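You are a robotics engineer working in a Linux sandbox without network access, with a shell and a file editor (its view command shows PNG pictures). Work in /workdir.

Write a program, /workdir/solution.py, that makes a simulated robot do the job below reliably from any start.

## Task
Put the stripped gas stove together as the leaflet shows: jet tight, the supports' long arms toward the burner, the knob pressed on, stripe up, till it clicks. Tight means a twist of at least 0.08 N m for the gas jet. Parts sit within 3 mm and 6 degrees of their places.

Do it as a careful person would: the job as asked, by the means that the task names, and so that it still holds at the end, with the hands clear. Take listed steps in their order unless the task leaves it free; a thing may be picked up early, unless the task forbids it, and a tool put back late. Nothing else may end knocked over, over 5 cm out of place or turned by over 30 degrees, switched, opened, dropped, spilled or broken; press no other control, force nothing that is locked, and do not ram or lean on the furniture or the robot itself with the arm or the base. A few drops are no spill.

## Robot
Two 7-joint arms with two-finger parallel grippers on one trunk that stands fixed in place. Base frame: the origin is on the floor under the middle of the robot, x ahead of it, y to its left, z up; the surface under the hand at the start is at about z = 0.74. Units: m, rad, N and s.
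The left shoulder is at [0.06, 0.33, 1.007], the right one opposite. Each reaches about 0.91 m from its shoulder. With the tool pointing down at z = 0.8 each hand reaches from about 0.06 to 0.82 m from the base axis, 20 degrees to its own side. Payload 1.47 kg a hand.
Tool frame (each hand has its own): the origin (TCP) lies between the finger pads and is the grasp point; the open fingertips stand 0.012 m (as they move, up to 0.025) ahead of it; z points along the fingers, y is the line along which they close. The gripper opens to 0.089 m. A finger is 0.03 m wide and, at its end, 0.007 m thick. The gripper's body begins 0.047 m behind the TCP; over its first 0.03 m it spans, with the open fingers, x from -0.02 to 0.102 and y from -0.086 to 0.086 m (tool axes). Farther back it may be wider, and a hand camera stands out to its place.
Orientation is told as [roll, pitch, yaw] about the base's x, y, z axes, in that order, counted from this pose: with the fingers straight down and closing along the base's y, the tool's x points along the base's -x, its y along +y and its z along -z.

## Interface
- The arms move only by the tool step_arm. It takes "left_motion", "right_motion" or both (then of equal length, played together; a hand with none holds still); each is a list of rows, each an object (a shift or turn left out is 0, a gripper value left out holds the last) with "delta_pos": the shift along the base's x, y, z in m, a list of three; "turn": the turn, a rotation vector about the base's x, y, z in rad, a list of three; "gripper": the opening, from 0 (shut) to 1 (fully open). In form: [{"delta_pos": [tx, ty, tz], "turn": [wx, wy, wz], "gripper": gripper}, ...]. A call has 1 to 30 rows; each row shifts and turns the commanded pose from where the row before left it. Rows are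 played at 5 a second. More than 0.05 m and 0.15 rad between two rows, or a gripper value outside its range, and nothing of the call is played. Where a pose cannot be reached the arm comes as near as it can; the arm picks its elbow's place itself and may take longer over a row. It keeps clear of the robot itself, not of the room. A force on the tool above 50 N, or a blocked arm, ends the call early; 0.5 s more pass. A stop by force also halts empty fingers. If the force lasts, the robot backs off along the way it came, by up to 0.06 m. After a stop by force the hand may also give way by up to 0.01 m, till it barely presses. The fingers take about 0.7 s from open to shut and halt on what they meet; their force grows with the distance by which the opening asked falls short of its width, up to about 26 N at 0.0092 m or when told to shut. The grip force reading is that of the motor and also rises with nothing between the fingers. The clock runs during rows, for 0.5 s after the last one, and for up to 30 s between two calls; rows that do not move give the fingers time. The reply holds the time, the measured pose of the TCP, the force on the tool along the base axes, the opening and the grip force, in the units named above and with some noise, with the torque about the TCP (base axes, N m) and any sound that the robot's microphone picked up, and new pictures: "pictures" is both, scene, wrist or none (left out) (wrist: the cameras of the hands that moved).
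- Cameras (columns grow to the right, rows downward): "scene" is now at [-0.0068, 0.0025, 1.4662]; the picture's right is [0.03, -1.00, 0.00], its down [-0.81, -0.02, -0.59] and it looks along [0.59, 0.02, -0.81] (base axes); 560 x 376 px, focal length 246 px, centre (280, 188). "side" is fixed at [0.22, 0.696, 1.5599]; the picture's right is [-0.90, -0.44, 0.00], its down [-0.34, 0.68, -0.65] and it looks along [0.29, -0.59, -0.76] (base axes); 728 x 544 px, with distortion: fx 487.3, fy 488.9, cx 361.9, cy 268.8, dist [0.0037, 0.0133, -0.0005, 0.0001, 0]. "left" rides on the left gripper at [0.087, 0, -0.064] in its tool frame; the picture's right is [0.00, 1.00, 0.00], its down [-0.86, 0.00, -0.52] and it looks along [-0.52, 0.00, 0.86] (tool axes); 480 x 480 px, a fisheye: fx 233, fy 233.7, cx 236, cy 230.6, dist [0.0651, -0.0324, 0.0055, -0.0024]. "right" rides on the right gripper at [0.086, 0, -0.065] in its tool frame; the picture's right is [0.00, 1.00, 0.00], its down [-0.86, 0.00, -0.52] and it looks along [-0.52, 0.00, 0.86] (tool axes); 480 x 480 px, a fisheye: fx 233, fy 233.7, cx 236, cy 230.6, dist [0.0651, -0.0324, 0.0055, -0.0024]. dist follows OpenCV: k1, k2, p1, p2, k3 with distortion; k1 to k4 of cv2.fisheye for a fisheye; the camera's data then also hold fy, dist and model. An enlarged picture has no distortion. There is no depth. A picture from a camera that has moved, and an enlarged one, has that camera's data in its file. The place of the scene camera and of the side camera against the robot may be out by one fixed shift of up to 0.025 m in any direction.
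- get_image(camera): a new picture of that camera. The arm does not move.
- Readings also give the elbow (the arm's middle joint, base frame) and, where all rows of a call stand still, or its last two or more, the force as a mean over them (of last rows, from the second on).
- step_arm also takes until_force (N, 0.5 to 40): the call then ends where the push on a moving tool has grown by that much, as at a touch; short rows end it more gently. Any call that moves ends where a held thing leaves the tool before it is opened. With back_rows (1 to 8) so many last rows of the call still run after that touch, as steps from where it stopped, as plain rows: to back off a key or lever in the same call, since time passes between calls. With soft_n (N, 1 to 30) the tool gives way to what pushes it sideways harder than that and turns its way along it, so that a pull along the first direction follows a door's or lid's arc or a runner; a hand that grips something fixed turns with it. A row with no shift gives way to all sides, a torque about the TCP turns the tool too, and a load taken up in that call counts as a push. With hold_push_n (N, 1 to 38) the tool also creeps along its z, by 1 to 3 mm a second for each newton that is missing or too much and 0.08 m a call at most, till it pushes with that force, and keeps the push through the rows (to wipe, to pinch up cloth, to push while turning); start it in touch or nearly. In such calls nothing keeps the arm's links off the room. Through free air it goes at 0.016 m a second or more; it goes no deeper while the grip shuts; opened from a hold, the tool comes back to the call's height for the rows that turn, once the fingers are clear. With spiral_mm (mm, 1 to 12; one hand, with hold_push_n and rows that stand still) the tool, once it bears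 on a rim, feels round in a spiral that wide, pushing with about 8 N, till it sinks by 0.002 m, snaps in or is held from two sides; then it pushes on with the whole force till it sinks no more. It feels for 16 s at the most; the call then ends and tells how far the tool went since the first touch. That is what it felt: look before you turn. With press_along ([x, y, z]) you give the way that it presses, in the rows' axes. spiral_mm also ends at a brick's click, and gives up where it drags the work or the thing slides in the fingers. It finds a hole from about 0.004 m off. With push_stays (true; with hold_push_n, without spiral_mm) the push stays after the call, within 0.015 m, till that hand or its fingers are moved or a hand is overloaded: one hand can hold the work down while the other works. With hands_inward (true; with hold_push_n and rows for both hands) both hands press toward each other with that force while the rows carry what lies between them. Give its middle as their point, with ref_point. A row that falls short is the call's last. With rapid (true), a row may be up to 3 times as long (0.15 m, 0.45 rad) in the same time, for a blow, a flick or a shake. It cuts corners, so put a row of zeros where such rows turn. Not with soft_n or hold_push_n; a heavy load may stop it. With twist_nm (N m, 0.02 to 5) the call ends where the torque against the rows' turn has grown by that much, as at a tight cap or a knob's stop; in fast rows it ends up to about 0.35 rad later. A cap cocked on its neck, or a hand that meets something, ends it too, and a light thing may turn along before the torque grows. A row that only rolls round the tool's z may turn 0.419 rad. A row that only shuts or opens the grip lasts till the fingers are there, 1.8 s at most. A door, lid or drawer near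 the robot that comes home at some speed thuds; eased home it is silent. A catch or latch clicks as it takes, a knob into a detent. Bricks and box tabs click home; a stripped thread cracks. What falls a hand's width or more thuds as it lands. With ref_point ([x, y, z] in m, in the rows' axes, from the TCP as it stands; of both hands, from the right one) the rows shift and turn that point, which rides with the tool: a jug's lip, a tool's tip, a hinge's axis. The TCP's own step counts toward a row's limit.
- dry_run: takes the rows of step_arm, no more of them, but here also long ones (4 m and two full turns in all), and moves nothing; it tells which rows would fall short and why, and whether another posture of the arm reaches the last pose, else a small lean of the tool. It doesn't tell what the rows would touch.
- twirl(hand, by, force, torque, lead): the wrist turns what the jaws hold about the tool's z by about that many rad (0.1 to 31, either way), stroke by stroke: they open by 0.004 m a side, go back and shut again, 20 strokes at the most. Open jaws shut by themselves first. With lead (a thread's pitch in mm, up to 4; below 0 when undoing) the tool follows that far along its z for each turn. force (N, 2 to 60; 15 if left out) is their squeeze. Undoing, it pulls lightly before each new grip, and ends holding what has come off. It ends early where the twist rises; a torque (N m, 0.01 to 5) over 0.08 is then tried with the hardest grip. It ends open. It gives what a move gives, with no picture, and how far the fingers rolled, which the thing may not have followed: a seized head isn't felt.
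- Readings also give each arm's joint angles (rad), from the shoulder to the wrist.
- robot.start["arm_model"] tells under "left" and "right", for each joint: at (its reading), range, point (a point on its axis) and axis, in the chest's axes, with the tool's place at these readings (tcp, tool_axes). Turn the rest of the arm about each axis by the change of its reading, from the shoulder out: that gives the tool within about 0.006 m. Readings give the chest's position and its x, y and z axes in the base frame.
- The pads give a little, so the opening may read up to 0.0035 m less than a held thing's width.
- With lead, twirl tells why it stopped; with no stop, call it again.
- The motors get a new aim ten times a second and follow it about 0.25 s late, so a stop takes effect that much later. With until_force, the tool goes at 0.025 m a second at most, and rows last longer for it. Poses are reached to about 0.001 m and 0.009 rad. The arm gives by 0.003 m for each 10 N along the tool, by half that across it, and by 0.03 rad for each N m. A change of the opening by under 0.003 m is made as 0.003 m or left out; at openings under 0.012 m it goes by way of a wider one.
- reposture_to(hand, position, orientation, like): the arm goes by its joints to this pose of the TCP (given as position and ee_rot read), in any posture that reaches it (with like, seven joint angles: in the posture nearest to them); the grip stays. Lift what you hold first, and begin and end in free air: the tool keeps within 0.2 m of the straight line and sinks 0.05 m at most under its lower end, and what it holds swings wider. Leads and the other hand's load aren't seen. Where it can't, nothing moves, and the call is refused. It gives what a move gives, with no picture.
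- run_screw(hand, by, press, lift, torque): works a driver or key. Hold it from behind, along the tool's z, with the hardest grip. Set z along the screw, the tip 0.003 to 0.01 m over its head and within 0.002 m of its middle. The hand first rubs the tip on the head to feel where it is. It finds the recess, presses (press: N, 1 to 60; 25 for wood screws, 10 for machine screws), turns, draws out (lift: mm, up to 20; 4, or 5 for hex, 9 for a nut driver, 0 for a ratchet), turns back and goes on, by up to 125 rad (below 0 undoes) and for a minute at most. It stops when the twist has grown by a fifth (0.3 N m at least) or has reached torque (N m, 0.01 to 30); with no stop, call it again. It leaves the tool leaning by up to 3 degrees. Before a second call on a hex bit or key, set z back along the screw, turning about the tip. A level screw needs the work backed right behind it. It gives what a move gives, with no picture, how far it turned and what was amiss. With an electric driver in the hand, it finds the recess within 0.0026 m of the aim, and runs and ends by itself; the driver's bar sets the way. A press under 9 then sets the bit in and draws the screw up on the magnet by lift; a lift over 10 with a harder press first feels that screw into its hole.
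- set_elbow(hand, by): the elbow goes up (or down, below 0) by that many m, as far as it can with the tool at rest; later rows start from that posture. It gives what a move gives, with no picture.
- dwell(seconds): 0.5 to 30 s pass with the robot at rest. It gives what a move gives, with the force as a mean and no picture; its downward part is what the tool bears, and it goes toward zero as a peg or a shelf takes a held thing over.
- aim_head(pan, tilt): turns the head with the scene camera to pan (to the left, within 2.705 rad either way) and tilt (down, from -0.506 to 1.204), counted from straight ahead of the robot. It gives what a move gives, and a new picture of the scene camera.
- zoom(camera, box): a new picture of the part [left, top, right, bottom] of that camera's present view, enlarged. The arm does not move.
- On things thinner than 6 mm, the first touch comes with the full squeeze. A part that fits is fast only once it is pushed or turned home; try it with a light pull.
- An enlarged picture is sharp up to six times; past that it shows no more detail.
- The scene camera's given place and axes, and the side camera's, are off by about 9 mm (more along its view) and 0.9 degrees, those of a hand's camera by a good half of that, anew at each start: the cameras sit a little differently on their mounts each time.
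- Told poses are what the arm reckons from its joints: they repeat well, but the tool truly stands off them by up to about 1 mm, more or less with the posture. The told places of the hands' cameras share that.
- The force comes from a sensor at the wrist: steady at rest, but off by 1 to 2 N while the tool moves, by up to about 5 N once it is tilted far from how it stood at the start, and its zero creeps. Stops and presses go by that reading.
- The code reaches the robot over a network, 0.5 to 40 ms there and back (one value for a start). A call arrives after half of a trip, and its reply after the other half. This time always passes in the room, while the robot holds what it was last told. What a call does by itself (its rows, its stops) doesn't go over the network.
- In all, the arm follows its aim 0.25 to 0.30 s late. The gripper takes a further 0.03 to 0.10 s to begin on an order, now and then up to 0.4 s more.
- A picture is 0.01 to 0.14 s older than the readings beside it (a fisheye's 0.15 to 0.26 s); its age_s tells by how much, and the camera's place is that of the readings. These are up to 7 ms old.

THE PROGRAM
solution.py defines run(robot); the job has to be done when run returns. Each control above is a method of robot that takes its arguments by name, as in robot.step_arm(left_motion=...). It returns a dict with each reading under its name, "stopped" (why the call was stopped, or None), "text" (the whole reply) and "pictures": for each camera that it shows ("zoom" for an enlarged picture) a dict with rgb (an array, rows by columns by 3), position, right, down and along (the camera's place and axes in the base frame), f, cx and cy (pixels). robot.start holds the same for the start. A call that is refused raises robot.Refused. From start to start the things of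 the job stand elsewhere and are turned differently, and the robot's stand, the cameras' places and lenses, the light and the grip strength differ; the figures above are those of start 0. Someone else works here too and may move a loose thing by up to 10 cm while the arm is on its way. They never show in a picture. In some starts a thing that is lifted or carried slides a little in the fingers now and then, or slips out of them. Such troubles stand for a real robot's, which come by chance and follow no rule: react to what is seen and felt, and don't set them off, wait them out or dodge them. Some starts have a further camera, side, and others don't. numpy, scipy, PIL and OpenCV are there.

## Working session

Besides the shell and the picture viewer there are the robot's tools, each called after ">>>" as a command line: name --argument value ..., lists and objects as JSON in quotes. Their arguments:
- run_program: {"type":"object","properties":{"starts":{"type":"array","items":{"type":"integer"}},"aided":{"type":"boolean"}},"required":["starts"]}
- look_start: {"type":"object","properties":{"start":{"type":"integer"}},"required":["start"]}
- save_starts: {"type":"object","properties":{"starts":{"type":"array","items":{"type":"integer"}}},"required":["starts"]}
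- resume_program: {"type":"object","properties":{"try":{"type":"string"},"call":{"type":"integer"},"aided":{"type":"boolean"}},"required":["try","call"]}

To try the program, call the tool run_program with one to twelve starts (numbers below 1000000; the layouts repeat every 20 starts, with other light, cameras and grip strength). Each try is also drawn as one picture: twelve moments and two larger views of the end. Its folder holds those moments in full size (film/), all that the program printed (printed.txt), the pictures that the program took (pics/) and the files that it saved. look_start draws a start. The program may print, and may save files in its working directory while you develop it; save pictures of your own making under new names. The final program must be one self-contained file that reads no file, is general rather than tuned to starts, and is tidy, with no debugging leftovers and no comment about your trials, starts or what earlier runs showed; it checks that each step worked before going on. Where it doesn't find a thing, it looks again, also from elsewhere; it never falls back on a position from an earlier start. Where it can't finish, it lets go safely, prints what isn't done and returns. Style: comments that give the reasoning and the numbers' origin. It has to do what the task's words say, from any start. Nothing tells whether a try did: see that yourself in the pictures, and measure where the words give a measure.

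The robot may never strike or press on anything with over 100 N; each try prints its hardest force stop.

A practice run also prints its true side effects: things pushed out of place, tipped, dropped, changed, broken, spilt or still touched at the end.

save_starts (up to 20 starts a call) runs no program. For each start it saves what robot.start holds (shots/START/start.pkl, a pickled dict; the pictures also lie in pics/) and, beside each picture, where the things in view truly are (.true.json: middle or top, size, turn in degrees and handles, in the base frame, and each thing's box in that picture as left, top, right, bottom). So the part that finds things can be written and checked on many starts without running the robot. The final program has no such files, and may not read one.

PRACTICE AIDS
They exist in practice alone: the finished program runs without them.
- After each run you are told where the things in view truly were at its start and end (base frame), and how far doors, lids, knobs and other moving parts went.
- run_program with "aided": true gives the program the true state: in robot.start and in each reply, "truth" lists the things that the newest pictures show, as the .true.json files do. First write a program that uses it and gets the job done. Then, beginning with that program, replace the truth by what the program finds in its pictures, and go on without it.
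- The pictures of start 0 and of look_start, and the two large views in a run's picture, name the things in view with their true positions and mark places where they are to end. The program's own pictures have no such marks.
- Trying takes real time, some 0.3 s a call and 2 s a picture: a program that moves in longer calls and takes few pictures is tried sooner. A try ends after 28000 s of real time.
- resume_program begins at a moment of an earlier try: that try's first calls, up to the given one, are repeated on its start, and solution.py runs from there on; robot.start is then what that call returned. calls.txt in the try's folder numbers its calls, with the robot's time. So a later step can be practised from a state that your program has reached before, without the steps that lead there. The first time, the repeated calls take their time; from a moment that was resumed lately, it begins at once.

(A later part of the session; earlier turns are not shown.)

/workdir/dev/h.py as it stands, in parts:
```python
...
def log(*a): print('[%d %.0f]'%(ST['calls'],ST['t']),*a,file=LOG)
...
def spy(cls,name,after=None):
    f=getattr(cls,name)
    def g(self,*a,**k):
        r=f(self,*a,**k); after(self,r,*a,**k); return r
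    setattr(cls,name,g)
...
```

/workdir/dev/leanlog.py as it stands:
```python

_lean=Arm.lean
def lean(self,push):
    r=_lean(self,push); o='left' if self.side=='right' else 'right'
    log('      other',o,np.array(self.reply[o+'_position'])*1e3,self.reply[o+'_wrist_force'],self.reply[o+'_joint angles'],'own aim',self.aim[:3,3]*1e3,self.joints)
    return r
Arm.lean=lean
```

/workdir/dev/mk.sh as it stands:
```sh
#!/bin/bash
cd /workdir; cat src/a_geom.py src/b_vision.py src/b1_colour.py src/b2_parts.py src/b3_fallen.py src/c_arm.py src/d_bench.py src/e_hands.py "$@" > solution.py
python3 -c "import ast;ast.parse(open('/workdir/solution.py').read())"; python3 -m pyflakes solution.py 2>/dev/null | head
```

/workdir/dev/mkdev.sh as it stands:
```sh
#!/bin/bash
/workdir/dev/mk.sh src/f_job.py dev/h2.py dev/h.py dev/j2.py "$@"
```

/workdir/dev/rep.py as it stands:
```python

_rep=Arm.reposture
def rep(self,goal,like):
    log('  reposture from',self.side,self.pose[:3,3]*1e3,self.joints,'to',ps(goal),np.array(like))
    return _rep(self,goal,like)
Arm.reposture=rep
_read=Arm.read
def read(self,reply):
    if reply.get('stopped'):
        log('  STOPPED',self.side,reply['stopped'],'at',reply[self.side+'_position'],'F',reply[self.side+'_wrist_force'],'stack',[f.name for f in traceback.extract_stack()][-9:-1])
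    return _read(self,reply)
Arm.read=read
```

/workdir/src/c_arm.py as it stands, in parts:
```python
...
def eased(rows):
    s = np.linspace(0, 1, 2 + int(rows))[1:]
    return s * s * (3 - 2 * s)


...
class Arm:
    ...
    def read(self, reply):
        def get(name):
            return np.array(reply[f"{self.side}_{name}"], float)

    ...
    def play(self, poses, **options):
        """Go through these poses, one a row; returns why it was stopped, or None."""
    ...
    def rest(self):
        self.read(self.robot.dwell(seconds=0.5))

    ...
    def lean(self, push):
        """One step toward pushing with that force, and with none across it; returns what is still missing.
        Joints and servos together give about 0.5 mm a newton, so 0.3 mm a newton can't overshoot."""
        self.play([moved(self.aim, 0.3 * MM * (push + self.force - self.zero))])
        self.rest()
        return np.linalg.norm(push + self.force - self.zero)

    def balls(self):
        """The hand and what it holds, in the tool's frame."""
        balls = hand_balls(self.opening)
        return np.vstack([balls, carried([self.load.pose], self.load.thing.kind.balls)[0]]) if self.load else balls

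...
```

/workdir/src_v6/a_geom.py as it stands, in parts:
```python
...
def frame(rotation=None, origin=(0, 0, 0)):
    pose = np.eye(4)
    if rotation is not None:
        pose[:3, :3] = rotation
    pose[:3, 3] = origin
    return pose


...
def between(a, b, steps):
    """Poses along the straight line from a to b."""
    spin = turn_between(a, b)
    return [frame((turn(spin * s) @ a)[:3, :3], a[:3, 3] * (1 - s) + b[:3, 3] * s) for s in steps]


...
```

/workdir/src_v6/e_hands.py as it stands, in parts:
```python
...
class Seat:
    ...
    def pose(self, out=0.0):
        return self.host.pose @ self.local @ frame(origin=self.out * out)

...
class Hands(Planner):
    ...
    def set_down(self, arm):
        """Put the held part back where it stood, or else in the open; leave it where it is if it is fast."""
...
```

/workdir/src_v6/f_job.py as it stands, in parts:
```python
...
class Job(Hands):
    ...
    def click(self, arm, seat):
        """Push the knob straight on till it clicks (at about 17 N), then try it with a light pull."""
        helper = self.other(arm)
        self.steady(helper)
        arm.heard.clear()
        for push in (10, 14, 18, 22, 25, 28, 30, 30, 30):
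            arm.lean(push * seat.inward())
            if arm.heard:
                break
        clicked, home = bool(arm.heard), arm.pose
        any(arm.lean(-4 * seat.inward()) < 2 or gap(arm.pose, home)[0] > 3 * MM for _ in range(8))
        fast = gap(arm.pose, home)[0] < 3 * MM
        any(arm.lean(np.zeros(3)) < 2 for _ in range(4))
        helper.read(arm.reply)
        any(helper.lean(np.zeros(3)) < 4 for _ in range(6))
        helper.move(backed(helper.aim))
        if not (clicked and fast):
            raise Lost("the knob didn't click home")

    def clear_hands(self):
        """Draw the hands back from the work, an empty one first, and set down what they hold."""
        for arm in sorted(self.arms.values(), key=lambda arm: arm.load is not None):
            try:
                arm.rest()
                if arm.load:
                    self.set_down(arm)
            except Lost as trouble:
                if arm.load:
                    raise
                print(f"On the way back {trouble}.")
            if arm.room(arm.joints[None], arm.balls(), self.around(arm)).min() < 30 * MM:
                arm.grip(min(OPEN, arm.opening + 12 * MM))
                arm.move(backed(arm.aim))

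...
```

>>> resume_program --try "033_start307" --call 615 --aided true

```text
start 307: the program ran to its end; ended at 891 s after 11 calls; force stops 1, the hardest at 50 N; side effects: ws cover is still touched; ws knob is still touched; picture: runs/041_start307/film.png
truly, at the start (base frame, m): stripped gas stove middle [0.481, 0.19, 0.779], turned -90.0 degrees; spark igniter middle [0.334, 0.415, 0.78], turned -90.0 degrees; drip pan middle [0.527, 0.496, 0.754], turned -88.0 degrees; burner cup middle [0.354, -0.287, 0.766], turned 6.0 degrees; burner crown middle [0.334, 0.55, 0.756], turned -90.0 degrees; burner cap middle [0.454, -0.229, 0.748], turned -163.0 degrees; canister bay cover middle [0.699, -0.061, 0.753], turned -90.0 degrees; pan support middle [0.533, -0.192, 0.775], turned -86.0 degrees; pan support middle [0.573, -0.189, 0.775], turned -86.0 degrees; pan support middle [0.613, -0.186, 0.775], turned -86.0 degrees; pan support middle [0.653, -0.183, 0.775], turned -86.0 degrees; gas jet middle [0.334, 0.465, 0.757], turned -90.0 degrees; gas knob middle [0.347, -0.158, 0.768], turned -108.0 degrees; knob rest middle [0.352, -0.16, 0.746], turned -108.0 degrees; support rack middle [0.594, -0.195, 0.751], turned -86.0 degrees; heat cover middle [0.542, -0.45, 0.751], turned -90.0 degrees
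truly, at the end (base frame, m): stripped gas stove middle [0.48, 0.19, 0.779], turned -90.0 degrees; spark igniter middle [0.485, 0.17, 0.794], turned -119.0 degrees; drip pan middle [0.485, 0.211, 0.807], turned -90.0 degrees; burner cup middle [0.486, 0.211, 0.795], turned 51.0 degrees; burner crown middle [0.485, 0.211, 0.823], turned -134.0 degrees; burner cap middle [0.486, 0.211, 0.833], turned -119.0 degrees; canister bay cover middle [0.485, 0.059, 0.823], turned -90.0 degrees; pan support middle [0.425, 0.271, 0.823], turned 135.0 degrees; pan support middle [0.545, 0.271, 0.823], turned 45.0 degrees; pan support middle [0.426, 0.152, 0.823], turned -135.0 degrees; pan support middle [0.546, 0.152, 0.823], turned -45.0 degrees; gas knob middle [0.337, 0.064, 0.781], turned -90.0 degrees; knob rest middle [0.352, -0.16, 0.746], turned -108.0 degrees; leaflet middle [0.777, 0.236, 0.873], turned -94.0 degrees; support rack middle [0.594, -0.195, 0.751], turned -86.0 degrees; burner parts board middle [0.334, 0.49, 0.753], turned -90.0 degrees
882.4 L [0.5854, 0.0575, 0.8445] [-0.7, 0.6, 27.7] [0.456, 0.52, 0.03, 1.702, -0.028, 0.895, -0.808] 
883.2 L [0.5854, 0.0575, 0.8446] [0.1, 0.4, 26.2] [0.456, 0.52, 0.03, 1.702, -0.028, 0.895, -0.808] 
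884.0 L [0.5854, 0.0575, 0.8446] [0.8, -0.2, 24.7] [0.454, 0.52, 0.03, 1.702, -0.028, 0.895, -0.808] 
884.8 L [0.5854, 0.0575, 0.8446] [1.8, -0.5, 22.9] [0.454, 0.52, 0.03, 1.702, -0.028, 0.895, -0.808] 
885.6 L [0.5854, 0.0575, 0.8446] [2.7, -1.0, 21.4] [0.454, 0.52, 0.03, 1.702, -0.028, 0.895, -0.81] 
886.4 L [0.5854, 0.0575, 0.8446] [3.4, -1.5, 19.7] [0.454, 0.52, 0.031, 1.703, -0.028, 0.895, -0.81] 
887.2 L [0.5854, 0.0576, 0.8446] [4.2, -1.9, 18.1] [0.454, 0.518, 0.031, 1.703, -0.028, 0.895, -0.81] 
888.0 L [0.5853, 0.0576, 0.8447] [5.0, -2.3, 16.5] [0.454, 0.518, 0.031, 1.703, -0.028, 0.895, -0.81] 
888.7 L [0.5847, 0.0577, 0.8447] [4.1, -1.6, 15.4] [0.454, 0.518, 0.031, 1.705, -0.028, 0.899, -0.812] 
889.5 L [0.5846, 0.0578, 0.8447] [4.6, -2.6, 13.9] [0.452, 0.517, 0.033, 1.705, -0.026, 0.899, -0.813] 
890.5 L [0.5843, 0.0585, 0.845] [0.2, 0.4, 0.8] [0.452, 0.518, 0.031, 1.702, -0.028, 0.906, -0.81] stopped in row 1 (left hand): the force on the tool passed i
time: 890.5
left_position: [0.5843, 0.0585, 0.845]
left_ee_rot: [-0.017, 0.007, 1.832]
left_wrist_force: [0.2, 0.4, 0.8]
left_moment: [0.03, 0.09, 0.0]
left_opening: 0.0
left_gripper_force: 21.0
left_joint angles: [0.452, 0.518, 0.031, 1.702, -0.028, 0.906, -0.81]
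left_elbow: [0.2309, 0.2448, 1.236]
right_position: [0.3175, 0.0638, 0.7993]
right_ee_rot: [0.007, -0.004, -3.136]
right_wrist_force: [-1.3, 1.0, -0.9]
right_moment: [-0.21, 0.03, -0.03]
right_opening: 0.0097
right_gripper_force: 25.5
right_joint angles: [0.848, 0.276, 0.145, 2.227, -0.068, 0.651, 1.037]
right_elbow: [0.1401, -0.2279, 1.275]
left joints allow a turn about the tool's z of: [2.793, -4.363]
chest position: [-0.0002, -0.0001, 1.0071]
chest axes: [[1.0, 0.0, 0.0], [0.0, 1.0, 0.0], [0.0, 0.0, 1.0]]
head pan, tilt: [0.234, 0.99]
stops so far: 1, the hardest at 50 N
stopped in row 1 (left hand): the force on the tool passed its limit at 50 N (the readings are from after the stop); the commanded pose is now the measured one
```

```bash
cd /workdir; cp sol_v6_clean.py solution.py
```

```text
(no output)
```

```bash
cd /workdir; cat > solution.py <<'EOF'
def show(r):
    print(r['time'], 'L', r['left_position'], r['left_wrist_force'], (r.get('stopped') or '')[:60])
def run(robot):
    for i in range(12):
        r=robot.step_arm(left_motion=[{"delta_pos":[0.0007,-0.00034,0.0022]}]); show(r)
        if r['stopped']: break
    show(robot.step_arm(left_motion=[{"delta_pos":[0,0,0.01]}]*4))
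EOF
```

```text
(no output)
```

>>> resume_program --try "033_start307" --call 615 --aided true

```text
start 307: the program ran to its end; ended at 893 s after 13 calls; force stops 0; side effects: ws knob is still touched; picture: runs/042_start307/film.png
truly, at the start (base frame, m): stripped gas stove middle [0.481, 0.19, 0.779], turned -90.0 degrees; spark igniter middle [0.334, 0.415, 0.78], turned -90.0 degrees; drip pan middle [0.527, 0.496, 0.754], turned -88.0 degrees; burner cup middle [0.354, -0.287, 0.766], turned 6.0 degrees; burner crown middle [0.334, 0.55, 0.756], turned -90.0 degrees; burner cap middle [0.454, -0.229, 0.748], turned -163.0 degrees; canister bay cover middle [0.699, -0.061, 0.753], turned -90.0 degrees; pan support middle [0.533, -0.192, 0.775], turned -86.0 degrees; pan support middle [0.573, -0.189, 0.775], turned -86.0 degrees; pan support middle [0.613, -0.186, 0.775], turned -86.0 degrees; pan support middle [0.653, -0.183, 0.775], turned -86.0 degrees; gas jet middle [0.334, 0.465, 0.757], turned -90.0 degrees; gas knob middle [0.347, -0.158, 0.768], turned -108.0 degrees; knob rest middle [0.352, -0.16, 0.746], turned -108.0 degrees; support rack middle [0.594, -0.195, 0.751], turned -86.0 degrees; heat cover middle [0.542, -0.45, 0.751], turned -90.0 degrees
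truly, at the end (base frame, m): stripped gas stove middle [0.48, 0.19, 0.779], turned -90.0 degrees; spark igniter middle [0.486, 0.17, 0.794], turned -119.0 degrees; drip pan middle [0.485, 0.211, 0.807], turned -90.0 degrees; burner cup middle [0.486, 0.211, 0.795], turned 51.0 degrees; burner crown middle [0.485, 0.211, 0.823], turned -134.0 degrees; burner cap middle [0.486, 0.211, 0.833], turned -119.0 degrees; canister bay cover middle [0.486, 0.058, 0.823], turned -90.0 degrees; pan support middle [0.425, 0.271, 0.823], turned 135.0 degrees; pan support middle [0.545, 0.271, 0.823], turned 45.0 degrees; pan support middle [0.426, 0.152, 0.823], turned -135.0 degrees; pan support middle [0.546, 0.152, 0.823], turned -45.0 degrees; gas knob middle [0.337, 0.064, 0.781], turned -90.0 degrees; knob rest middle [0.352, -0.16, 0.746], turned -108.0 degrees; leaflet middle [0.777, 0.236, 0.873], turned -94.0 degrees; support rack middle [0.594, -0.195, 0.751], turned -86.0 degrees; burner parts board middle [0.334, 0.49, 0.753], turned -90.0 degrees
882.4 L [0.5854, 0.0575, 0.8446] [0.1, 0.2, 26.2] 
883.2 L [0.5855, 0.0575, 0.8446] [-1.2, 1.2, 24.4] 
884.0 L [0.5856, 0.0575, 0.8446] [-0.7, 0.1, 20.6] 
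884.8 L [0.5856, 0.0575, 0.8446] [0.0, 0.7, 17.9] 
885.6 L [0.5857, 0.0575, 0.8447] [-0.1, 0.0, 15.5] 
886.4 L [0.5857, 0.0575, 0.8447] [1.4, -0.8, 12.4] 
887.2 L [0.5858, 0.0575, 0.8447] [0.2, 0.0, 10.6] 
888.0 L [0.5858, 0.0575, 0.8447] [-0.1, -0.6, 8.2] 
888.7 L [0.5859, 0.0574, 0.8448] [1.2, -0.3, 4.0] 
889.5 L [0.5856, 0.0578, 0.8448] [0.1, -0.7, 2.4] 
890.5 L [0.5866, 0.0584, 0.8454] [-0.1, 0.1, 0.4] 
891.2 L [0.587, 0.0572, 0.8478] [0.0, 0.3, -0.1] 
892.6 L [0.5869, 0.0577, 0.8883] [0.5, 0.5, 0.3]
```

```bash
cd /workdir; cp sol_v6_clean.py solution.py
```

```text
(no output)
```

```bash
cd /workdir; export OMP_NUM_THREADS=1; python3 - <<'EOF'
p='src/c_arm.py'; s=open(p).read()
s=s.replace('''    def balls(self):
        """The hand and what it holds, in the tool's frame."""''','''    def relax(self):
        """Stop pushing. The aim comes straight back to where the tool is, so that nothing slides."""
        self.rest()
        self.play(between(self.aim, self.pose, eased(4)))

    def balls(self):
        """The hand and what it holds, in the tool's frame."""''')
open(p,'w').write(s)
p='src/f_job.py'; s=open(p).read()
old='''        any(arm.lean(np.zeros(3)) < 2 for _ in range(4))
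        helper.read(arm.reply)
        any(helper.lean(np.zeros(3)) < 4 for _ in range(6))
'''
assert old in s
s=s.replace(old,'''        arm.relax()
        helper.relax()
''')
old='''                arm.rest()
                if arm.load:
                    self.set_down(arm)'''
assert old in s
s=s.replace(old,'''                arm.relax()
                if arm.load:
                    self.set_down(arm)''')
open(p,'w').write(s)
EOF
grep -n "def between" -A8 src/a_geom.py
cat >> dev/leanlog.py <<'EOF'
spy(Arm,'relax',lambda a,r:log('  relax',a.side,a.pose[:3,3]*1e3,'F',a.force-a.zero))
EOF
dev/mk.sh src/f_job.py; python3 dev/lint.py solution.py; cp solution.py sol_v7_clean.py; dev/mkdev.sh dev/rep.py dev/leanlog.py
```

```text
101:def between(a, b, steps):
102-    """Poses along the straight line from a to b."""
103-    spin = turn_between(a, b)
104-    return [frame((turn(spin * s) @ a)[:3, :3], a[:3, 3] * (1 - s) + b[:3, 3] * s) for s in steps]
105-
106-
107-DOWN = frame(np.diag([-1.0, 1.0, -1.0]))  # the tool at roll = pitch = yaw = 0
108-
109-
undefined set()
long []
```

>>> run_program --starts '[400,401,402,403,404,405,406,407,408,409,415,435]' --aided true

```text
start 400: the program ran to its end; ended at 968 s after 622 calls; force stops 0; side effects: none; picture: runs/043_start400/film.png
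truly, at the start (base frame, m): stripped gas stove middle [0.498, 0.086, 0.779], turned -174.0 degrees; spark igniter middle [0.364, 0.331, 0.78], turned -95.0 degrees; drip pan middle [0.605, 0.433, 0.754], turned -88.0 degrees; burner cup middle [0.735, -0.249, 0.766], turned 24.0 degrees; burner crown middle [0.375, 0.466, 0.756], turned -95.0 degrees; burner cap middle [0.566, -0.394, 0.748], turned -78.0 degrees; canister bay cover middle [0.543, -0.129, 0.753], turned -90.0 degrees; pan support middle [0.463, -0.253, 0.775], turned -82.0 degrees; pan support middle [0.503, -0.248, 0.775], turned -82.0 degrees; pan support middle [0.542, -0.242, 0.775], turned -82.0 degrees; pan support middle [0.582, -0.237, 0.775], turned -82.0 degrees; gas jet middle [0.368, 0.381, 0.757], turned -95.0 degrees; gas knob middle [0.387, -0.246, 0.768], turned -70.0 degrees; knob rest middle [0.393, -0.244, 0.746], turned -70.0 degrees; support rack middle [0.523, -0.252, 0.751], turned -82.0 degrees
truly, at the end (base frame, m): stripped gas stove middle [0.498, 0.086, 0.779], turned -174.0 degrees; spark igniter middle [0.479, 0.078, 0.794], turned -134.0 degrees; drip pan middle [0.52, 0.083, 0.807], turned -174.0 degrees; burner cup middle [0.52, 0.083, 0.795], turned 16.0 degrees; burner crown middle [0.52, 0.082, 0.823], turned 156.0 degrees; burner cap middle [0.52, 0.083, 0.833], turned -81.0 degrees; canister bay cover middle [0.368, 0.068, 0.823], turned 6.0 degrees; pan support middle [0.455, 0.135, 0.823], turned 141.0 degrees; pan support middle [0.467, 0.018, 0.823], turned -129.0 degrees; pan support middle [0.586, 0.03, 0.823], turned -39.0 degrees; pan support middle [0.573, 0.148, 0.823], turned 51.0 degrees; gas jet middle [0.52, 0.082, 0.779], turned -43.0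 degrees; gas knob middle [0.358, 0.215, 0.781], turned -174.0 degrees; burner parts board middle [0.37, 0.406, 0.753], turned -95.0 degrees; upper baking plate middle [0.42, -0.707, 0.766], turned -90.0 degrees; knob rest middle [0.393, -0.244, 0.746], turned -70.0 degrees
The stove is together.

start 401: the program ran to its end; ended at 1012 s after 664 calls; force stops 0; side effects: none; picture: runs/043_start401/film.png
truly, at the start (base frame, m): stripped gas stove middle [0.481, 0.19, 0.779], turned -90.0 degrees; spark igniter middle [0.316, 0.452, 0.78], turned -87.0 degrees; drip pan middle [0.503, 0.507, 0.754], turned -90.0 degrees; burner cup middle [0.586, -0.317, 0.766], turned -8.0 degrees; burner crown middle [0.309, 0.587, 0.756], turned -87.0 degrees; burner cap middle [0.364, -0.251, 0.748], turned 148.0 degrees; canister bay cover middle [0.492, -0.045, 0.753], turned -90.0 degrees; pan support middle [0.561, -0.13, 0.775], turned -124.0 degrees; pan support middle [0.595, -0.153, 0.775], turned -124.0 degrees; pan support middle [0.628, -0.175, 0.775], turned -124.0 degrees; pan support middle [0.661, -0.197, 0.775], turned -124.0 degrees; gas jet middle [0.314, 0.502, 0.757], turned -87.0 degrees; gas knob middle [0.304, -0.147, 0.768], turned -87.0 degrees; knob rest middle [0.31, -0.146, 0.746], turned -87.0 degrees; support rack middle [0.607, -0.17, 0.751], turned -124.0 degrees; heat cover middle [0.542, -0.45, 0.751], turned -90.0 degrees
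truly, at the end (base frame, m): stripped gas stove middle [0.479, 0.19, 0.779], turned -90.0 degrees; spark igniter middle [0.485, 0.17, 0.794], turned -133.0 degrees; drip pan middle [0.486, 0.212, 0.807], turned -90.0 degrees; burner cup middle [0.486, 0.211, 0.795], turned 57.0 degrees; burner crown middle [0.486, 0.211, 0.823], turned -150.0 degrees; burner cap middle [0.486, 0.211, 0.833], turned -170.0 degrees; canister bay cover middle [0.486, 0.058, 0.823], turned -90.0 degrees; pan support middle [0.427, 0.271, 0.823], turned 135.0 degrees; pan support middle [0.546, 0.152, 0.823], turned -45.0 degrees; pan support middle [0.427, 0.153, 0.823], turned -135.0 degrees; pan support middle [0.545, 0.271, 0.823], turned 45.0 degrees; gas jet middle [0.485, 0.211, 0.779], turned -117.0 degrees; gas knob middle [0.337, 0.064, 0.781], turned -90.0 degrees; burner parts board middle [0.312, 0.527, 0.753], turned -87.0 degrees; upper baking plate middle [0.37, -0.607, 0.766], turned -90.0 degrees; heat cover middle [0.542, -0.45, 0.751], turned -90.0 degrees
The stove is together.

start 402: the program ran to its end; ended at 940 s after 625 calls; force stops 0; side effects: none; picture: runs/043_start402/film.png
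truly, at the start (base frame, m): stripped gas stove middle [0.481, 0.19, 0.779], turned -90.0 degrees; spark igniter middle [0.328, 0.429, 0.78], turned -98.0 degrees; drip pan middle [0.614, 0.499, 0.754], turned 85.0 degrees; burner cup middle [0.622, -0.291, 0.766], turned -5.0 degrees; burner crown middle [0.348, 0.562, 0.756], turned -98.0 degrees; burner cap middle [0.284, 0.045, 0.748], turned -56.0 degrees; canister bay cover middle [0.515, -0.051, 0.753], turned -90.0 degrees; pan support middle [0.423, -0.149, 0.775], turned -93.0 degrees; pan support middle [0.463, -0.152, 0.775], turned -93.0 degrees; pan support middle [0.503, -0.154, 0.775], turned -93.0 degrees; pan support middle [0.543, -0.156, 0.775], turned -93.0 degrees; gas jet middle [0.335, 0.478, 0.757], turned -98.0 degrees; gas knob middle [0.307, -0.164, 0.768], turned -64.0 degrees; support rack middle [0.482, -0.16, 0.751], turned -93.0 degrees; knob rest middle [0.312, -0.162, 0.746], turned -64.0 degrees; heat cover middle [0.542, -0.45, 0.751], turned -90.0 degrees
truly, at the end (base frame, m): stripped gas stove middle [0.479, 0.19, 0.779], turned -90.0 degrees; spark igniter middle [0.485, 0.17, 0.794], turned -114.0 degrees; drip pan middle [0.486, 0.212, 0.807], turned -90.0 degrees; burner cup middle [0.486, 0.212, 0.795], turned 40.0 degrees; burner crown middle [0.486, 0.213, 0.823], turned -166.0 degrees; burner cap middle [0.486, 0.213, 0.833], turned 2.0 degrees; canister bay cover middle [0.486, 0.059, 0.823], turned -90.0 degrees; pan support middle [0.545, 0.271, 0.823], turned 45.0 degrees; pan support middle [0.426, 0.153, 0.823], turned -135.0 degrees; pan support middle [0.545, 0.152, 0.823], turned -45.0 degrees; pan support middle [0.426, 0.271, 0.823], turned 135.0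 degrees; gas jet middle [0.485, 0.211, 0.779], turned -113.0 degrees; gas knob middle [0.337, 0.065, 0.781], turned -90.0 degrees; burner parts board middle [0.339, 0.503, 0.753], turned -98.0 degrees; upper baking plate middle [0.37, -0.607, 0.766], turned -90.0 degrees; heat cover middle [0.542, -0.45, 0.751], turned -90.0 degrees
The stove is together.

start 403: the program ran to its end; ended at 1053 s after 693 calls; force stops 0; side effects: none; picture: runs/043_start403/film.png
truly, at the start (base frame, m): stripped gas stove middle [0.531, 0.14, 0.779], turned -90.0 degrees; spark igniter middle [0.388, 0.384, 0.78], turned -84.0 degrees; drip pan middle [0.59, 0.46, 0.754], turned -95.0 degrees; burner cup middle [0.699, -0.354, 0.766], turned -131.0 degrees; burner crown middle [0.373, 0.518, 0.756], turned -84.0 degrees; burner cap middle [0.436, -0.274, 0.748], turned 153.0 degrees; canister bay cover middle [0.586, -0.101, 0.753], turned 94.0 degrees; pan support middle [0.542, -0.223, 0.775], turned -90.0 degrees; pan support middle [0.582, -0.223, 0.775], turned -90.0 degrees; pan support middle [0.622, -0.223, 0.775], turned -90.0 degrees; pan support middle [0.662, -0.223, 0.775], turned -90.0 degrees; gas jet middle [0.382, 0.434, 0.757], turned -84.0 degrees; gas knob middle [0.387, -0.103, 0.768], turned -72.0 degrees; support rack middle [0.602, -0.23, 0.751], turned -90.0 degrees; knob rest middle [0.392, -0.102, 0.746], turned -72.0 degrees; heat cover middle [0.592, -0.5, 0.751], turned -90.0 degrees
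truly, at the end (base frame, m): stripped gas stove middle [0.53, 0.14, 0.779], turned -90.0 degrees; spark igniter middle [0.537, 0.12, 0.794], turned -128.0 degrees; drip pan middle [0.536, 0.161, 0.807], turned -90.0 degrees; burner cup middle [0.536, 0.161, 0.795], turned -71.0 degrees; burner crown middle [0.537, 0.16, 0.823], turned -130.0 degrees; burner cap middle [0.538, 0.16, 0.833], turned -166.0 degrees; canister bay cover middle [0.537, 0.008, 0.823], turned 90.0 degrees; pan support middle [0.477, 0.221, 0.823], turned 135.0 degrees; pan support middle [0.477, 0.102, 0.823], turned -135.0 degrees; pan support middle [0.595, 0.103, 0.823], turned -45.0 degrees; pan support middle [0.596, 0.221, 0.823], turned 45.0 degrees; gas jet middle [0.536, 0.161, 0.779], turned -106.0 degrees; gas knob middle [0.388, 0.014, 0.781], turned -90.0 degrees; burner parts board middle [0.379, 0.458, 0.753], turned -84.0 degrees; upper baking plate middle [0.42, -0.657, 0.766], turned -90.0 degrees; heat cover middle [0.592, -0.5, 0.751], turned -90.0 degrees
Looking again: the drip pan isn't as it was.
The stove is together.

start 404: the program ran to its end; ended at 1414 s after 949 calls; force stops 0; side effects: none; picture: runs/043_start404/film.png
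truly, at the start (base frame, m): stripped gas stove middle [0.581, 0.136, 0.779], turned -175.0 degrees; spark igniter middle [0.521, 0.363, 0.78], turned -94.0 degrees; drip pan middle [0.727, 0.45, 0.754], turned -109.0 degrees; burner cup middle [0.631, -0.352, 0.766], turned 173.0 degrees; burner crown middle [0.53, 0.498, 0.756], turned -94.0 degrees; burner cap middle [0.606, -0.257, 0.748], turned -37.0 degrees; canister bay cover middle [0.602, -0.088, 0.753], turned -90.0 degrees; pan support middle [0.735, -0.201, 0.775], turned -111.0 degrees; pan support middle [0.773, -0.215, 0.775], turned -111.0 degrees; pan support middle [0.81, -0.229, 0.775], turned -111.0 degrees; pan support middle [0.848, -0.243, 0.775], turned -111.0 degrees; gas jet middle [0.524, 0.413, 0.757], turned -94.0 degrees; gas knob middle [0.474, -0.197, 0.768], turned -72.0 degrees; knob rest middle [0.479, -0.195, 0.746], turned -72.0 degrees; upper baking plate middle [0.52, -0.657, 0.766], turned -90.0 degrees; heat cover middle [0.692, -0.5, 0.751], turned -90.0 degrees
truly, at the end (base frame, m): stripped gas stove middle [0.581, 0.136, 0.779], turned -175.0 degrees; spark igniter middle [0.563, 0.128, 0.794], turned -89.0 degrees; drip pan middle [0.603, 0.132, 0.807], turned -175.0 degrees; burner cup middle [0.603, 0.131, 0.795], turned -176.0 degrees; burner crown middle [0.604, 0.131, 0.823], turned -76.0 degrees; burner cap middle [0.603, 0.131, 0.833], turned -40.0 degrees; canister bay cover middle [0.451, 0.12, 0.823], turned 5.0 degrees; pan support middle [0.539, 0.186, 0.823], turned 140.0 degrees; pan support middle [0.658, 0.196, 0.823], turned 50.0 degrees; pan support middle [0.549, 0.069, 0.823], turned -130.0 degrees; pan support middle [0.667, 0.078, 0.823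], turned -40.0 degrees; gas jet middle [0.603, 0.131, 0.779], turned -41.0 degrees; gas knob middle [0.444, 0.267, 0.781], turned -175.0 degrees; burner parts board middle [0.526, 0.438, 0.753], turned -94.0 degrees; upper baking plate middle [0.52, -0.657, 0.766], turned -90.0 degrees
Looking again: the drip pan slipped from the fingers.
Looking again: the cover has moved.
The stove is together.

start 405: the program ran to its end; ended at 895 s after 614 calls; force stops 0; side effects: none; picture: runs/043_start405/film.png
truly, at the start (base frame, m): stripped gas stove middle [0.481, 0.19, 0.779], turned -90.0 degrees; spark igniter middle [0.321, 0.421, 0.78], turned -88.0 degrees; drip pan middle [0.537, 0.508, 0.754], turned -10.0 degrees; burner cup middle [0.678, 0.066, 0.766], turned 93.0 degrees; burner crown middle [0.316, 0.556, 0.756], turned -88.0 degrees; burner cap middle [0.325, -0.023, 0.748], turned 88.0 degrees; canister bay cover middle [0.517, -0.048, 0.753], turned -94.0 degrees; pan support middle [0.566, -0.155, 0.775], turned -106.0 degrees; pan support middle [0.604, -0.166, 0.775], turned -106.0 degrees; pan support middle [0.643, -0.178, 0.775], turned -106.0 degrees; pan support middle [0.681, -0.189, 0.775], turned -106.0 degrees; gas jet middle [0.319, 0.471, 0.757], turned -88.0 degrees; gas knob middle [0.438, -0.153, 0.768], turned -76.0 degrees; knob rest middle [0.443, -0.151, 0.746], turned -76.0 degrees; support rack middle [0.621, -0.179, 0.751], turned -106.0 degrees; heat cover middle [0.542, -0.45, 0.751], turned -90.0 degrees
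truly, at the end (base frame, m): stripped gas stove middle [0.48, 0.19, 0.779], turned -90.0 degrees; spark igniter middle [0.485, 0.17, 0.794], turned -105.0 degrees; drip pan middle [0.486, 0.212, 0.807], turned -90.0 degrees; burner cup middle [0.486, 0.211, 0.795], turned 62.0 degrees; burner crown middle [0.486, 0.21, 0.823], turned -134.0 degrees; burner cap middle [0.487, 0.21, 0.833], turned 129.0 degrees; canister bay cover middle [0.486, 0.059, 0.823], turned -90.0 degrees; pan support middle [0.426, 0.272, 0.823], turned 135.0 degrees; pan support middle [0.427, 0.153, 0.823], turned -135.0 degrees; pan support middle [0.546, 0.272, 0.823], turned 45.0 degrees; pan support middle [0.545, 0.153, 0.823], turned -45.0 degrees; gas jet middle [0.486, 0.211, 0.779], turned -104.0 degrees; gas knob middle [0.337, 0.064, 0.781], turned -90.0 degrees; burner parts board middle [0.318, 0.496, 0.753], turned -88.0 degrees; upper baking plate middle [0.37, -0.607, 0.766], turned -90.0 degrees; heat cover middle [0.542, -0.45, 0.751], turned -90.0 degrees
The stove is together.

start 406: the program ran to its end; ended at 1109 s after 736 calls; force stops 0; side effects: none; picture: runs/043_start406/film.png
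truly, at the start (base frame, m): stripped gas stove middle [0.531, 0.24, 0.779], turned -90.0 degrees; spark igniter middle [0.363, 0.484, 0.78], turned -92.0 degrees; drip pan middle [0.579, 0.555, 0.754], turned -80.0 degrees; burner cup middle [0.735, -0.042, 0.766], turned 1.0 degrees; burner crown middle [0.368, 0.619, 0.756], turned -92.0 degrees; burner cap middle [0.452, -0.252, 0.748], turned 129.0 degrees; canister bay cover middle [0.542, 0.005, 0.753], turned -90.0 degrees; pan support middle [0.606, -0.165, 0.775], turned -83.0 degrees; pan support middle [0.646, -0.161, 0.775], turned -83.0 degrees; pan support middle [0.686, -0.156, 0.775], turned -83.0 degrees; pan support middle [0.725, -0.151, 0.775], turned -83.0 degrees; gas jet middle [0.365, 0.534, 0.757], turned -92.0 degrees; gas knob middle [0.416, -0.086, 0.768], turned -98.0 degrees; knob rest middle [0.421, -0.087, 0.746], turned -98.0 degrees; support rack middle [0.667, -0.165, 0.751], turned -83.0 degrees; heat cover middle [0.592, -0.4, 0.751], turned -90.0 degrees
truly, at the end (base frame, m): stripped gas stove middle [0.53, 0.24, 0.779], turned -90.0 degrees; spark igniter middle [0.536, 0.221, 0.794], turned -124.0 degrees; drip pan middle [0.535, 0.26, 0.807], turned -90.0 degrees; burner cup middle [0.537, 0.261, 0.795], turned 69.0 degrees; burner crown middle [0.536, 0.261, 0.823], turned -138.0 degrees; burner cap middle [0.537, 0.261, 0.833], turned 175.0 degrees; canister bay cover middle [0.537, 0.107, 0.823], turned -90.0 degrees; pan support middle [0.476, 0.319, 0.823], turned 135.0 degrees; pan support middle [0.595, 0.319, 0.823], turned 45.0 degrees; pan support middle [0.476, 0.201, 0.823], turned -135.0 degrees; pan support middle [0.595, 0.201, 0.823], turned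 -45.0 degrees; gas jet middle [0.536, 0.261, 0.779], turned -102.0 degrees; gas knob middle [0.388, 0.114, 0.781], turned -90.0 degrees; burner parts board middle [0.366, 0.559, 0.753], turned -92.0 degrees; upper baking plate middle [0.42, -0.557, 0.766], turned -90.0 degrees; heat cover middle [0.592, -0.4, 0.751], turned -90.0 degrees
Looking again: the drip pan slipped from the fingers.
Looking again: the cup slipped from the fingers.
The stove is together.

start 407: the program ran to its end; ended at 942 s after 635 calls; force stops 0; side effects: none; picture: runs/043_start407/film.png
truly, at the start (base frame, m): stripped gas stove middle [0.481, 0.19, 0.779], turned -90.0 degrees; spark igniter middle [0.334, 0.415, 0.78], turned -90.0 degrees; drip pan middle [0.527, 0.496, 0.754], turned -88.0 degrees; burner cup middle [0.354, -0.287, 0.766], turned 6.0 degrees; burner crown middle [0.334, 0.55, 0.756], turned -90.0 degrees; burner cap middle [0.454, -0.229, 0.748], turned -163.0 degrees; canister bay cover middle [0.699, -0.061, 0.753], turned -90.0 degrees; pan support middle [0.533, -0.192, 0.775], turned -86.0 degrees; pan support middle [0.573, -0.189, 0.775], turned -86.0 degrees; pan support middle [0.613, -0.186, 0.775], turned -86.0 degrees; pan support middle [0.653, -0.183, 0.775], turned -86.0 degrees; gas jet middle [0.334, 0.465, 0.757], turned -90.0 degrees; gas knob middle [0.347, -0.158, 0.768], turned -108.0 degrees; knob rest middle [0.352, -0.16, 0.746], turned -108.0 degrees; support rack middle [0.594, -0.195, 0.751], turned -86.0 degrees; heat cover middle [0.542, -0.45, 0.751], turned -90.0 degrees
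truly, at the end (base frame, m): stripped gas stove middle [0.479, 0.19, 0.779], turned -90.0 degrees; spark igniter middle [0.485, 0.17, 0.794], turned -105.0 degrees; drip pan middle [0.484, 0.212, 0.807], turned -90.0 degrees; burner cup middle [0.486, 0.211, 0.795], turned 50.0 degrees; burner crown middle [0.486, 0.211, 0.823], turned -145.0 degrees; burner cap middle [0.486, 0.212, 0.833], turned -134.0 degrees; canister bay cover middle [0.486, 0.058, 0.823], turned -90.0 degrees; pan support middle [0.424, 0.271, 0.823], turned 135.0 degrees; pan support middle [0.543, 0.272, 0.823], turned 45.0 degrees; pan support middle [0.425, 0.153, 0.823], turned -135.0 degrees; pan support middle [0.544, 0.154, 0.823], turned -45.0 degrees; gas jet middle [0.485, 0.211, 0.779], turned 136.0 degrees; gas knob middle [0.337, 0.064, 0.781], turned -90.0 degrees; burner parts board middle [0.334, 0.49, 0.753], turned -90.0 degrees; upper baking plate middle [0.37, -0.607, 0.766], turned -90.0 degrees; heat cover middle [0.542, -0.45, 0.751], turned -90.0 degrees
The stove is together.

start 408: the program ran to its end; ended at 1213 s after 835 calls; force stops 0; side effects: none; picture: runs/043_start408/film.png
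truly, at the start (base frame, m): stripped gas stove middle [0.481, 0.14, 0.779], turned -90.0 degrees; spark igniter middle [0.333, 0.395, 0.78], turned -88.0 degrees; drip pan middle [0.551, 0.458, 0.754], turned -86.0 degrees; burner cup middle [0.497, -0.333, 0.766], turned -23.0 degrees; burner crown middle [0.329, 0.53, 0.756], turned -88.0 degrees; burner cap middle [0.378, -0.311, 0.748], turned 163.0 degrees; canister bay cover middle [0.521, -0.107, 0.753], turned -90.0 degrees; pan support middle [0.524, -0.204, 0.775], turned -99.0 degrees; pan support middle [0.564, -0.21, 0.775], turned -99.0 degrees; pan support middle [0.603, -0.217, 0.775], turned -99.0 degrees; pan support middle [0.643, -0.223, 0.775], turned -99.0 degrees; gas jet middle [0.331, 0.445, 0.757], turned -88.0 degrees; gas knob middle [0.309, -0.116, 0.768], turned -86.0 degrees; support rack middle [0.583, -0.22, 0.751], turned -99.0 degrees; heat cover middle [0.542, -0.5, 0.751], turned -90.0 degrees; knob rest middle [0.314, -0.116, 0.746], turned -86.0 degrees
truly, at the end (base frame, m): stripped gas stove middle [0.48, 0.14, 0.779], turned -90.0 degrees; spark igniter middle [0.487, 0.12, 0.794], turned -103.0 degrees; drip pan middle [0.486, 0.161, 0.807], turned -90.0 degrees; burner cup middle [0.486, 0.162, 0.795], turned 28.0 degrees; burner crown middle [0.486, 0.161, 0.823], turned -136.0 degrees; burner cap middle [0.486, 0.162, 0.833], turned -143.0 degrees; canister bay cover middle [0.487, 0.008, 0.823], turned -90.0 degrees; pan support middle [0.427, 0.221, 0.823], turned 135.0 degrees; pan support middle [0.426, 0.101, 0.823], turned -135.0 degrees; pan support middle [0.545, 0.102, 0.823], turned -45.0 degrees; pan support middle [0.545, 0.221, 0.823], turned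 45.0 degrees; gas jet middle [0.486, 0.161, 0.779], turned -104.0 degrees; gas knob middle [0.338, 0.014, 0.781], turned -90.0 degrees; burner parts board middle [0.33, 0.47, 0.753], turned -88.0 degrees; upper baking plate middle [0.37, -0.657, 0.766], turned -90.0 degrees; heat cover middle [0.542, -0.5, 0.751], turned -90.0 degrees
Looking again: the cover has moved.
Looking again: the support doesn't sit in its place.
The stove is together.

start 409: the program ran to its end; ended at 1091 s after 729 calls; force stops 0; side effects: none; picture: runs/043_start409/film.png
truly, at the start (base frame, m): stripped gas stove middle [0.581, 0.19, 0.779], turned -90.0 degrees; spark igniter middle [0.418, 0.434, 0.78], turned -88.0 degrees; drip pan middle [0.624, 0.498, 0.754], turned 91.0 degrees; burner cup middle [0.422, -0.309, 0.766], turned -159.0 degrees; burner crown middle [0.412, 0.569, 0.756], turned -88.0 degrees; burner cap middle [0.479, -0.201, 0.748], turned 128.0 degrees; canister bay cover middle [0.658, -0.039, 0.753], turned -88.0 degrees; pan support middle [0.632, -0.163, 0.775], turned -98.0 degrees; pan support middle [0.671, -0.169, 0.775], turned -98.0 degrees; pan support middle [0.711, -0.174, 0.775], turned -98.0 degrees; pan support middle [0.75, -0.18, 0.775], turned -98.0 degrees; gas jet middle [0.416, 0.484, 0.757], turned -88.0 degrees; gas knob middle [0.42, -0.063, 0.768], turned -82.0 degrees; upper baking plate middle [0.47, -0.607, 0.766], turned -90.0 degrees; knob rest middle [0.426, -0.062, 0.746], turned -82.0 degrees
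truly, at the end (base frame, m): stripped gas stove middle [0.581, 0.19, 0.779], turned -90.0 degrees; spark igniter middle [0.587, 0.169, 0.794], turned -103.0 degrees; drip pan middle [0.587, 0.211, 0.807], turned -90.0 degrees; burner cup middle [0.587, 0.21, 0.795], turned -162.0 degrees; burner crown middle [0.587, 0.21, 0.823], turned -139.0 degrees; burner cap middle [0.587, 0.21, 0.833], turned 170.0 degrees; canister bay cover middle [0.587, 0.058, 0.823], turned -90.0 degrees; pan support middle [0.528, 0.27, 0.823], turned 135.0 degrees; pan support middle [0.647, 0.27, 0.823], turned 45.0 degrees; pan support middle [0.528, 0.152, 0.823], turned -135.0 degrees; pan support middle [0.647, 0.152, 0.823], turned -45.0 degrees; gas jet middle [0.587, 0.211, 0.779], turned -103.0 degrees; gas knob middle [0.438, 0.064, 0.781], turned -90.0 degrees; burner parts board middle [0.415, 0.509, 0.753], turned -88.0 degrees; upper baking plate middle [0.47, -0.607, 0.766], turned -90.0 degrees
The stove is together.

start 415: the program ran to its end; ended at 1433 s after 920 calls; force stops 0; side effects: none; picture: runs/043_start415/film.png
truly, at the start (base frame, m): stripped gas stove middle [0.431, 0.19, 0.779], turned -90.0 degrees; spark igniter middle [0.285, 0.447, 0.78], turned -87.0 degrees; drip pan middle [0.472, 0.508, 0.754], turned -172.0 degrees; burner cup middle [0.351, -0.326, 0.766], turned -20.0 degrees; burner crown middle [0.277, 0.582, 0.756], turned -87.0 degrees; burner cap middle [0.265, -0.203, 0.748], turned 81.0 degrees; canister bay cover middle [0.5, -0.036, 0.753], turned -87.0 degrees; pan support middle [0.506, -0.181, 0.775], turned -93.0 degrees; pan support middle [0.545, -0.183, 0.775], turned -93.0 degrees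; pan support middle [0.585, -0.186, 0.775], turned -93.0 degrees; pan support middle [0.625, -0.188, 0.775], turned -93.0 degrees; gas jet middle [0.282, 0.497, 0.757], turned -87.0 degrees; gas knob middle [0.351, -0.183, 0.768], turned -79.0 degrees; knob rest middle [0.356, -0.182, 0.746], turned -79.0 degrees; support rack middle [0.565, -0.191, 0.751], turned -93.0 degrees; heat cover middle [0.492, -0.45, 0.751], turned -90.0 degrees
truly, at the end (base frame, m): stripped gas stove middle [0.431, 0.19, 0.779], turned -90.0 degrees; spark igniter middle [0.437, 0.17, 0.794], turned -132.0 degrees; drip pan middle [0.438, 0.211, 0.807], turned -90.0 degrees; burner cup middle [0.438, 0.211, 0.795], turned 41.0 degrees; burner crown middle [0.437, 0.212, 0.823], turned -146.0 degrees; burner cap middle [0.437, 0.212, 0.833], turned 109.0 degrees; canister bay cover middle [0.438, 0.058, 0.823], turned -90.0 degrees; pan support middle [0.379, 0.27, 0.823], turned 135.0 degrees; pan support middle [0.498, 0.271, 0.823], turned 45.0 degrees; pan support middle [0.379, 0.152, 0.823], turned -135.0 degrees; pan support middle [0.497, 0.152, 0.823], turned -46.0 degrees; gas jet middle [0.437, 0.211, 0.779], turned -119.0 degrees; gas knob middle [0.289, 0.064, 0.781], turned -90.0 degrees; burner parts board middle [0.281, 0.522, 0.753], turned -87.0 degrees; upper baking plate middle [0.32, -0.607, 0.766], turned -90.0 degrees; heat cover middle [0.492, -0.45, 0.751], turned -90.0 degrees
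Looking again: the support doesn't sit in its place.
Looking again: the support slipped from the fingers.
The stove is together.

start 435: the program ran to its end; ended at 980 s after 636 calls; force stops 0; side effects: none; picture: runs/043_start435/film.png
truly, at the start (base frame, m): stripped gas stove middle [0.431, 0.19, 0.779], turned -90.0 degrees; spark igniter middle [0.285, 0.447, 0.78], turned -87.0 degrees; drip pan middle [0.472, 0.508, 0.754], turned -173.0 degrees; burner cup middle [0.351, -0.327, 0.766], turned -20.0 degrees; burner crown middle [0.278, 0.581, 0.756], turned -87.0 degrees; burner cap middle [0.264, -0.203, 0.748], turned 81.0 degrees; canister bay cover middle [0.5, -0.036, 0.753], turned -87.0 degrees; pan support middle [0.505, -0.181, 0.775], turned -94.0 degrees; pan support middle [0.545, -0.183, 0.775], turned -94.0 degrees; pan support middle [0.585, -0.186, 0.775], turned -94.0 degrees; pan support middle [0.625, -0.188, 0.775], turned -94.0 degrees; gas jet middle [0.282, 0.497, 0.757], turned -87.0 degrees; gas knob middle [0.351, -0.183, 0.768], turned -79.0 degrees; knob rest middle [0.356, -0.182, 0.746], turned -79.0 degrees; support rack middle [0.565, -0.192, 0.751], turned -94.0 degrees
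truly, at the end (base frame, m): stripped gas stove middle [0.431, 0.19, 0.779], turned -90.0 degrees; spark igniter middle [0.437, 0.169, 0.794], turned -132.0 degrees; drip pan middle [0.438, 0.211, 0.807], turned -90.0 degrees; burner cup middle [0.437, 0.21, 0.795], turned 39.0 degrees; burner crown middle [0.437, 0.211, 0.823], turned -146.0 degrees; burner cap middle [0.438, 0.211, 0.833], turned 111.0 degrees; canister bay cover middle [0.438, 0.058, 0.823], turned -90.0 degrees; pan support middle [0.379, 0.27, 0.823], turned 135.0 degrees; pan support middle [0.498, 0.27, 0.823], turned 45.0 degrees; pan support middle [0.379, 0.152, 0.823], turned -135.0 degrees; pan support middle [0.497, 0.152, 0.823], turned -45.0 degrees; gas jet middle [0.437, 0.211, 0.779], turned -117.0 degrees; gas knob middle [0.289, 0.064, 0.781], turned -90.0 degrees; burner parts board middle [0.281, 0.521, 0.753], turned -87.0 degrees; upper baking plate middle [0.32, -0.607, 0.766], turned -90.0 degrees; heat cover middle [0.492, -0.45, 0.751], turned -90.0 degrees
The stove is together.
```

```bash
cd /workdir; cp sol_v7_clean.py solution.py; grep -l "passed its limit" runs/043_*/log.txt; grep -H "REFUSED\|TROUBLE" runs/043_*/log.txt | cut -c1-150; grep -h "relax" runs/043_*/log.txt | tail -12
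```

```text
runs/043_start403/log.txt:[174 318] !!! TROUBLE Lost("the drip pan isn't as it was") [('left', array([591.9, 459.3, 836.2]), 0.0636), ('right', array(
runs/043_start404/log.txt:[185 318] !!! TROUBLE Lost('the drip pan slipped from the fingers') [('left', array([727.9, 449.9, 865.7]), 0.0415), ('right
runs/043_start404/log.txt:[656 1016] !!! TROUBLE Lost('the cover has moved') [('left', array([ 299.7,  500. , 1080. ]), 0.018), ('right', array([602.4
runs/043_start406/log.txt:[173 314] !!! TROUBLE Lost('the drip pan slipped from the fingers') [('left', array([579.2, 555.1, 797.2]), 0.0417), ('right
runs/043_start406/log.txt:[269 462] !!! TROUBLE Lost('the cup slipped from the fingers') [('left', array([ 299.6,  499.5, 1079.7]), 0.0627), ('right',
runs/043_start408/log.txt:[513 800] !!! TROUBLE Lost('the cover has moved') [('left', array([ 300.4,  499.9, 1080.2]), 0.0695), ('right', array([ 521.
runs/043_start408/log.txt:[738 1076] !!! TROUBLE Lost("the support doesn't sit in its place") [('left', array([ 299.6,  500.4, 1079.9]), 0.0), ('right
runs/043_start415/log.txt:[393 648] !!! TROUBLE Lost("the support doesn't sit in its place") [('left', array([ 300.1,  499.7, 1080.1]), 0.0703), ('rig
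runs/043_start415/log.txt:[558 916] !!! TROUBLE Lost('the support slipped from the fingers') [('left', array([ 300.1,  500.5, 1080.4]), 0.0178), ('rig
[395 651]   relax left [ 300.1  499.7 1080.1] F [0.1 0.4 0.1]
[397 653]   relax right [384.6 185.4 917.2] F [-0.1  0.   0. ]
[560 918]   relax left [ 299.9  500.7 1080.4] F [0.5 0.2 0.2]
[562 921]   relax right [503.4  10.  897.8] F [ 0.1 -0.1  0.1]
[848 1348]   relax left [268.7  63.6 798.1] F [0.5 1.5 2.6]
[850 1350]   relax right [537.2  58.7 844.7] F [-0.3 -0.2  1.1]
[911 1423]   relax left [530.5 224.1 916.1] F [-0.1  0.2  0.4]
[913 1425]   relax right [ 299.6 -449.5 1080.4] F [-0.4 -0.2  0.1]
[614 948]   relax left [268.   63.2 798.5] F [ 2.2  0.3 -0.8]
[616 950]   relax right [536.4  57.8 845.1] F [-0.3  0.2  0.7]
[622 957]   relax left [268.3  63.  867.8] F [ 0.2  0.1 -0.1]
[624 959]   relax right [534.7  57.3 914.4] F [ 0.   0.  -0.3]
```

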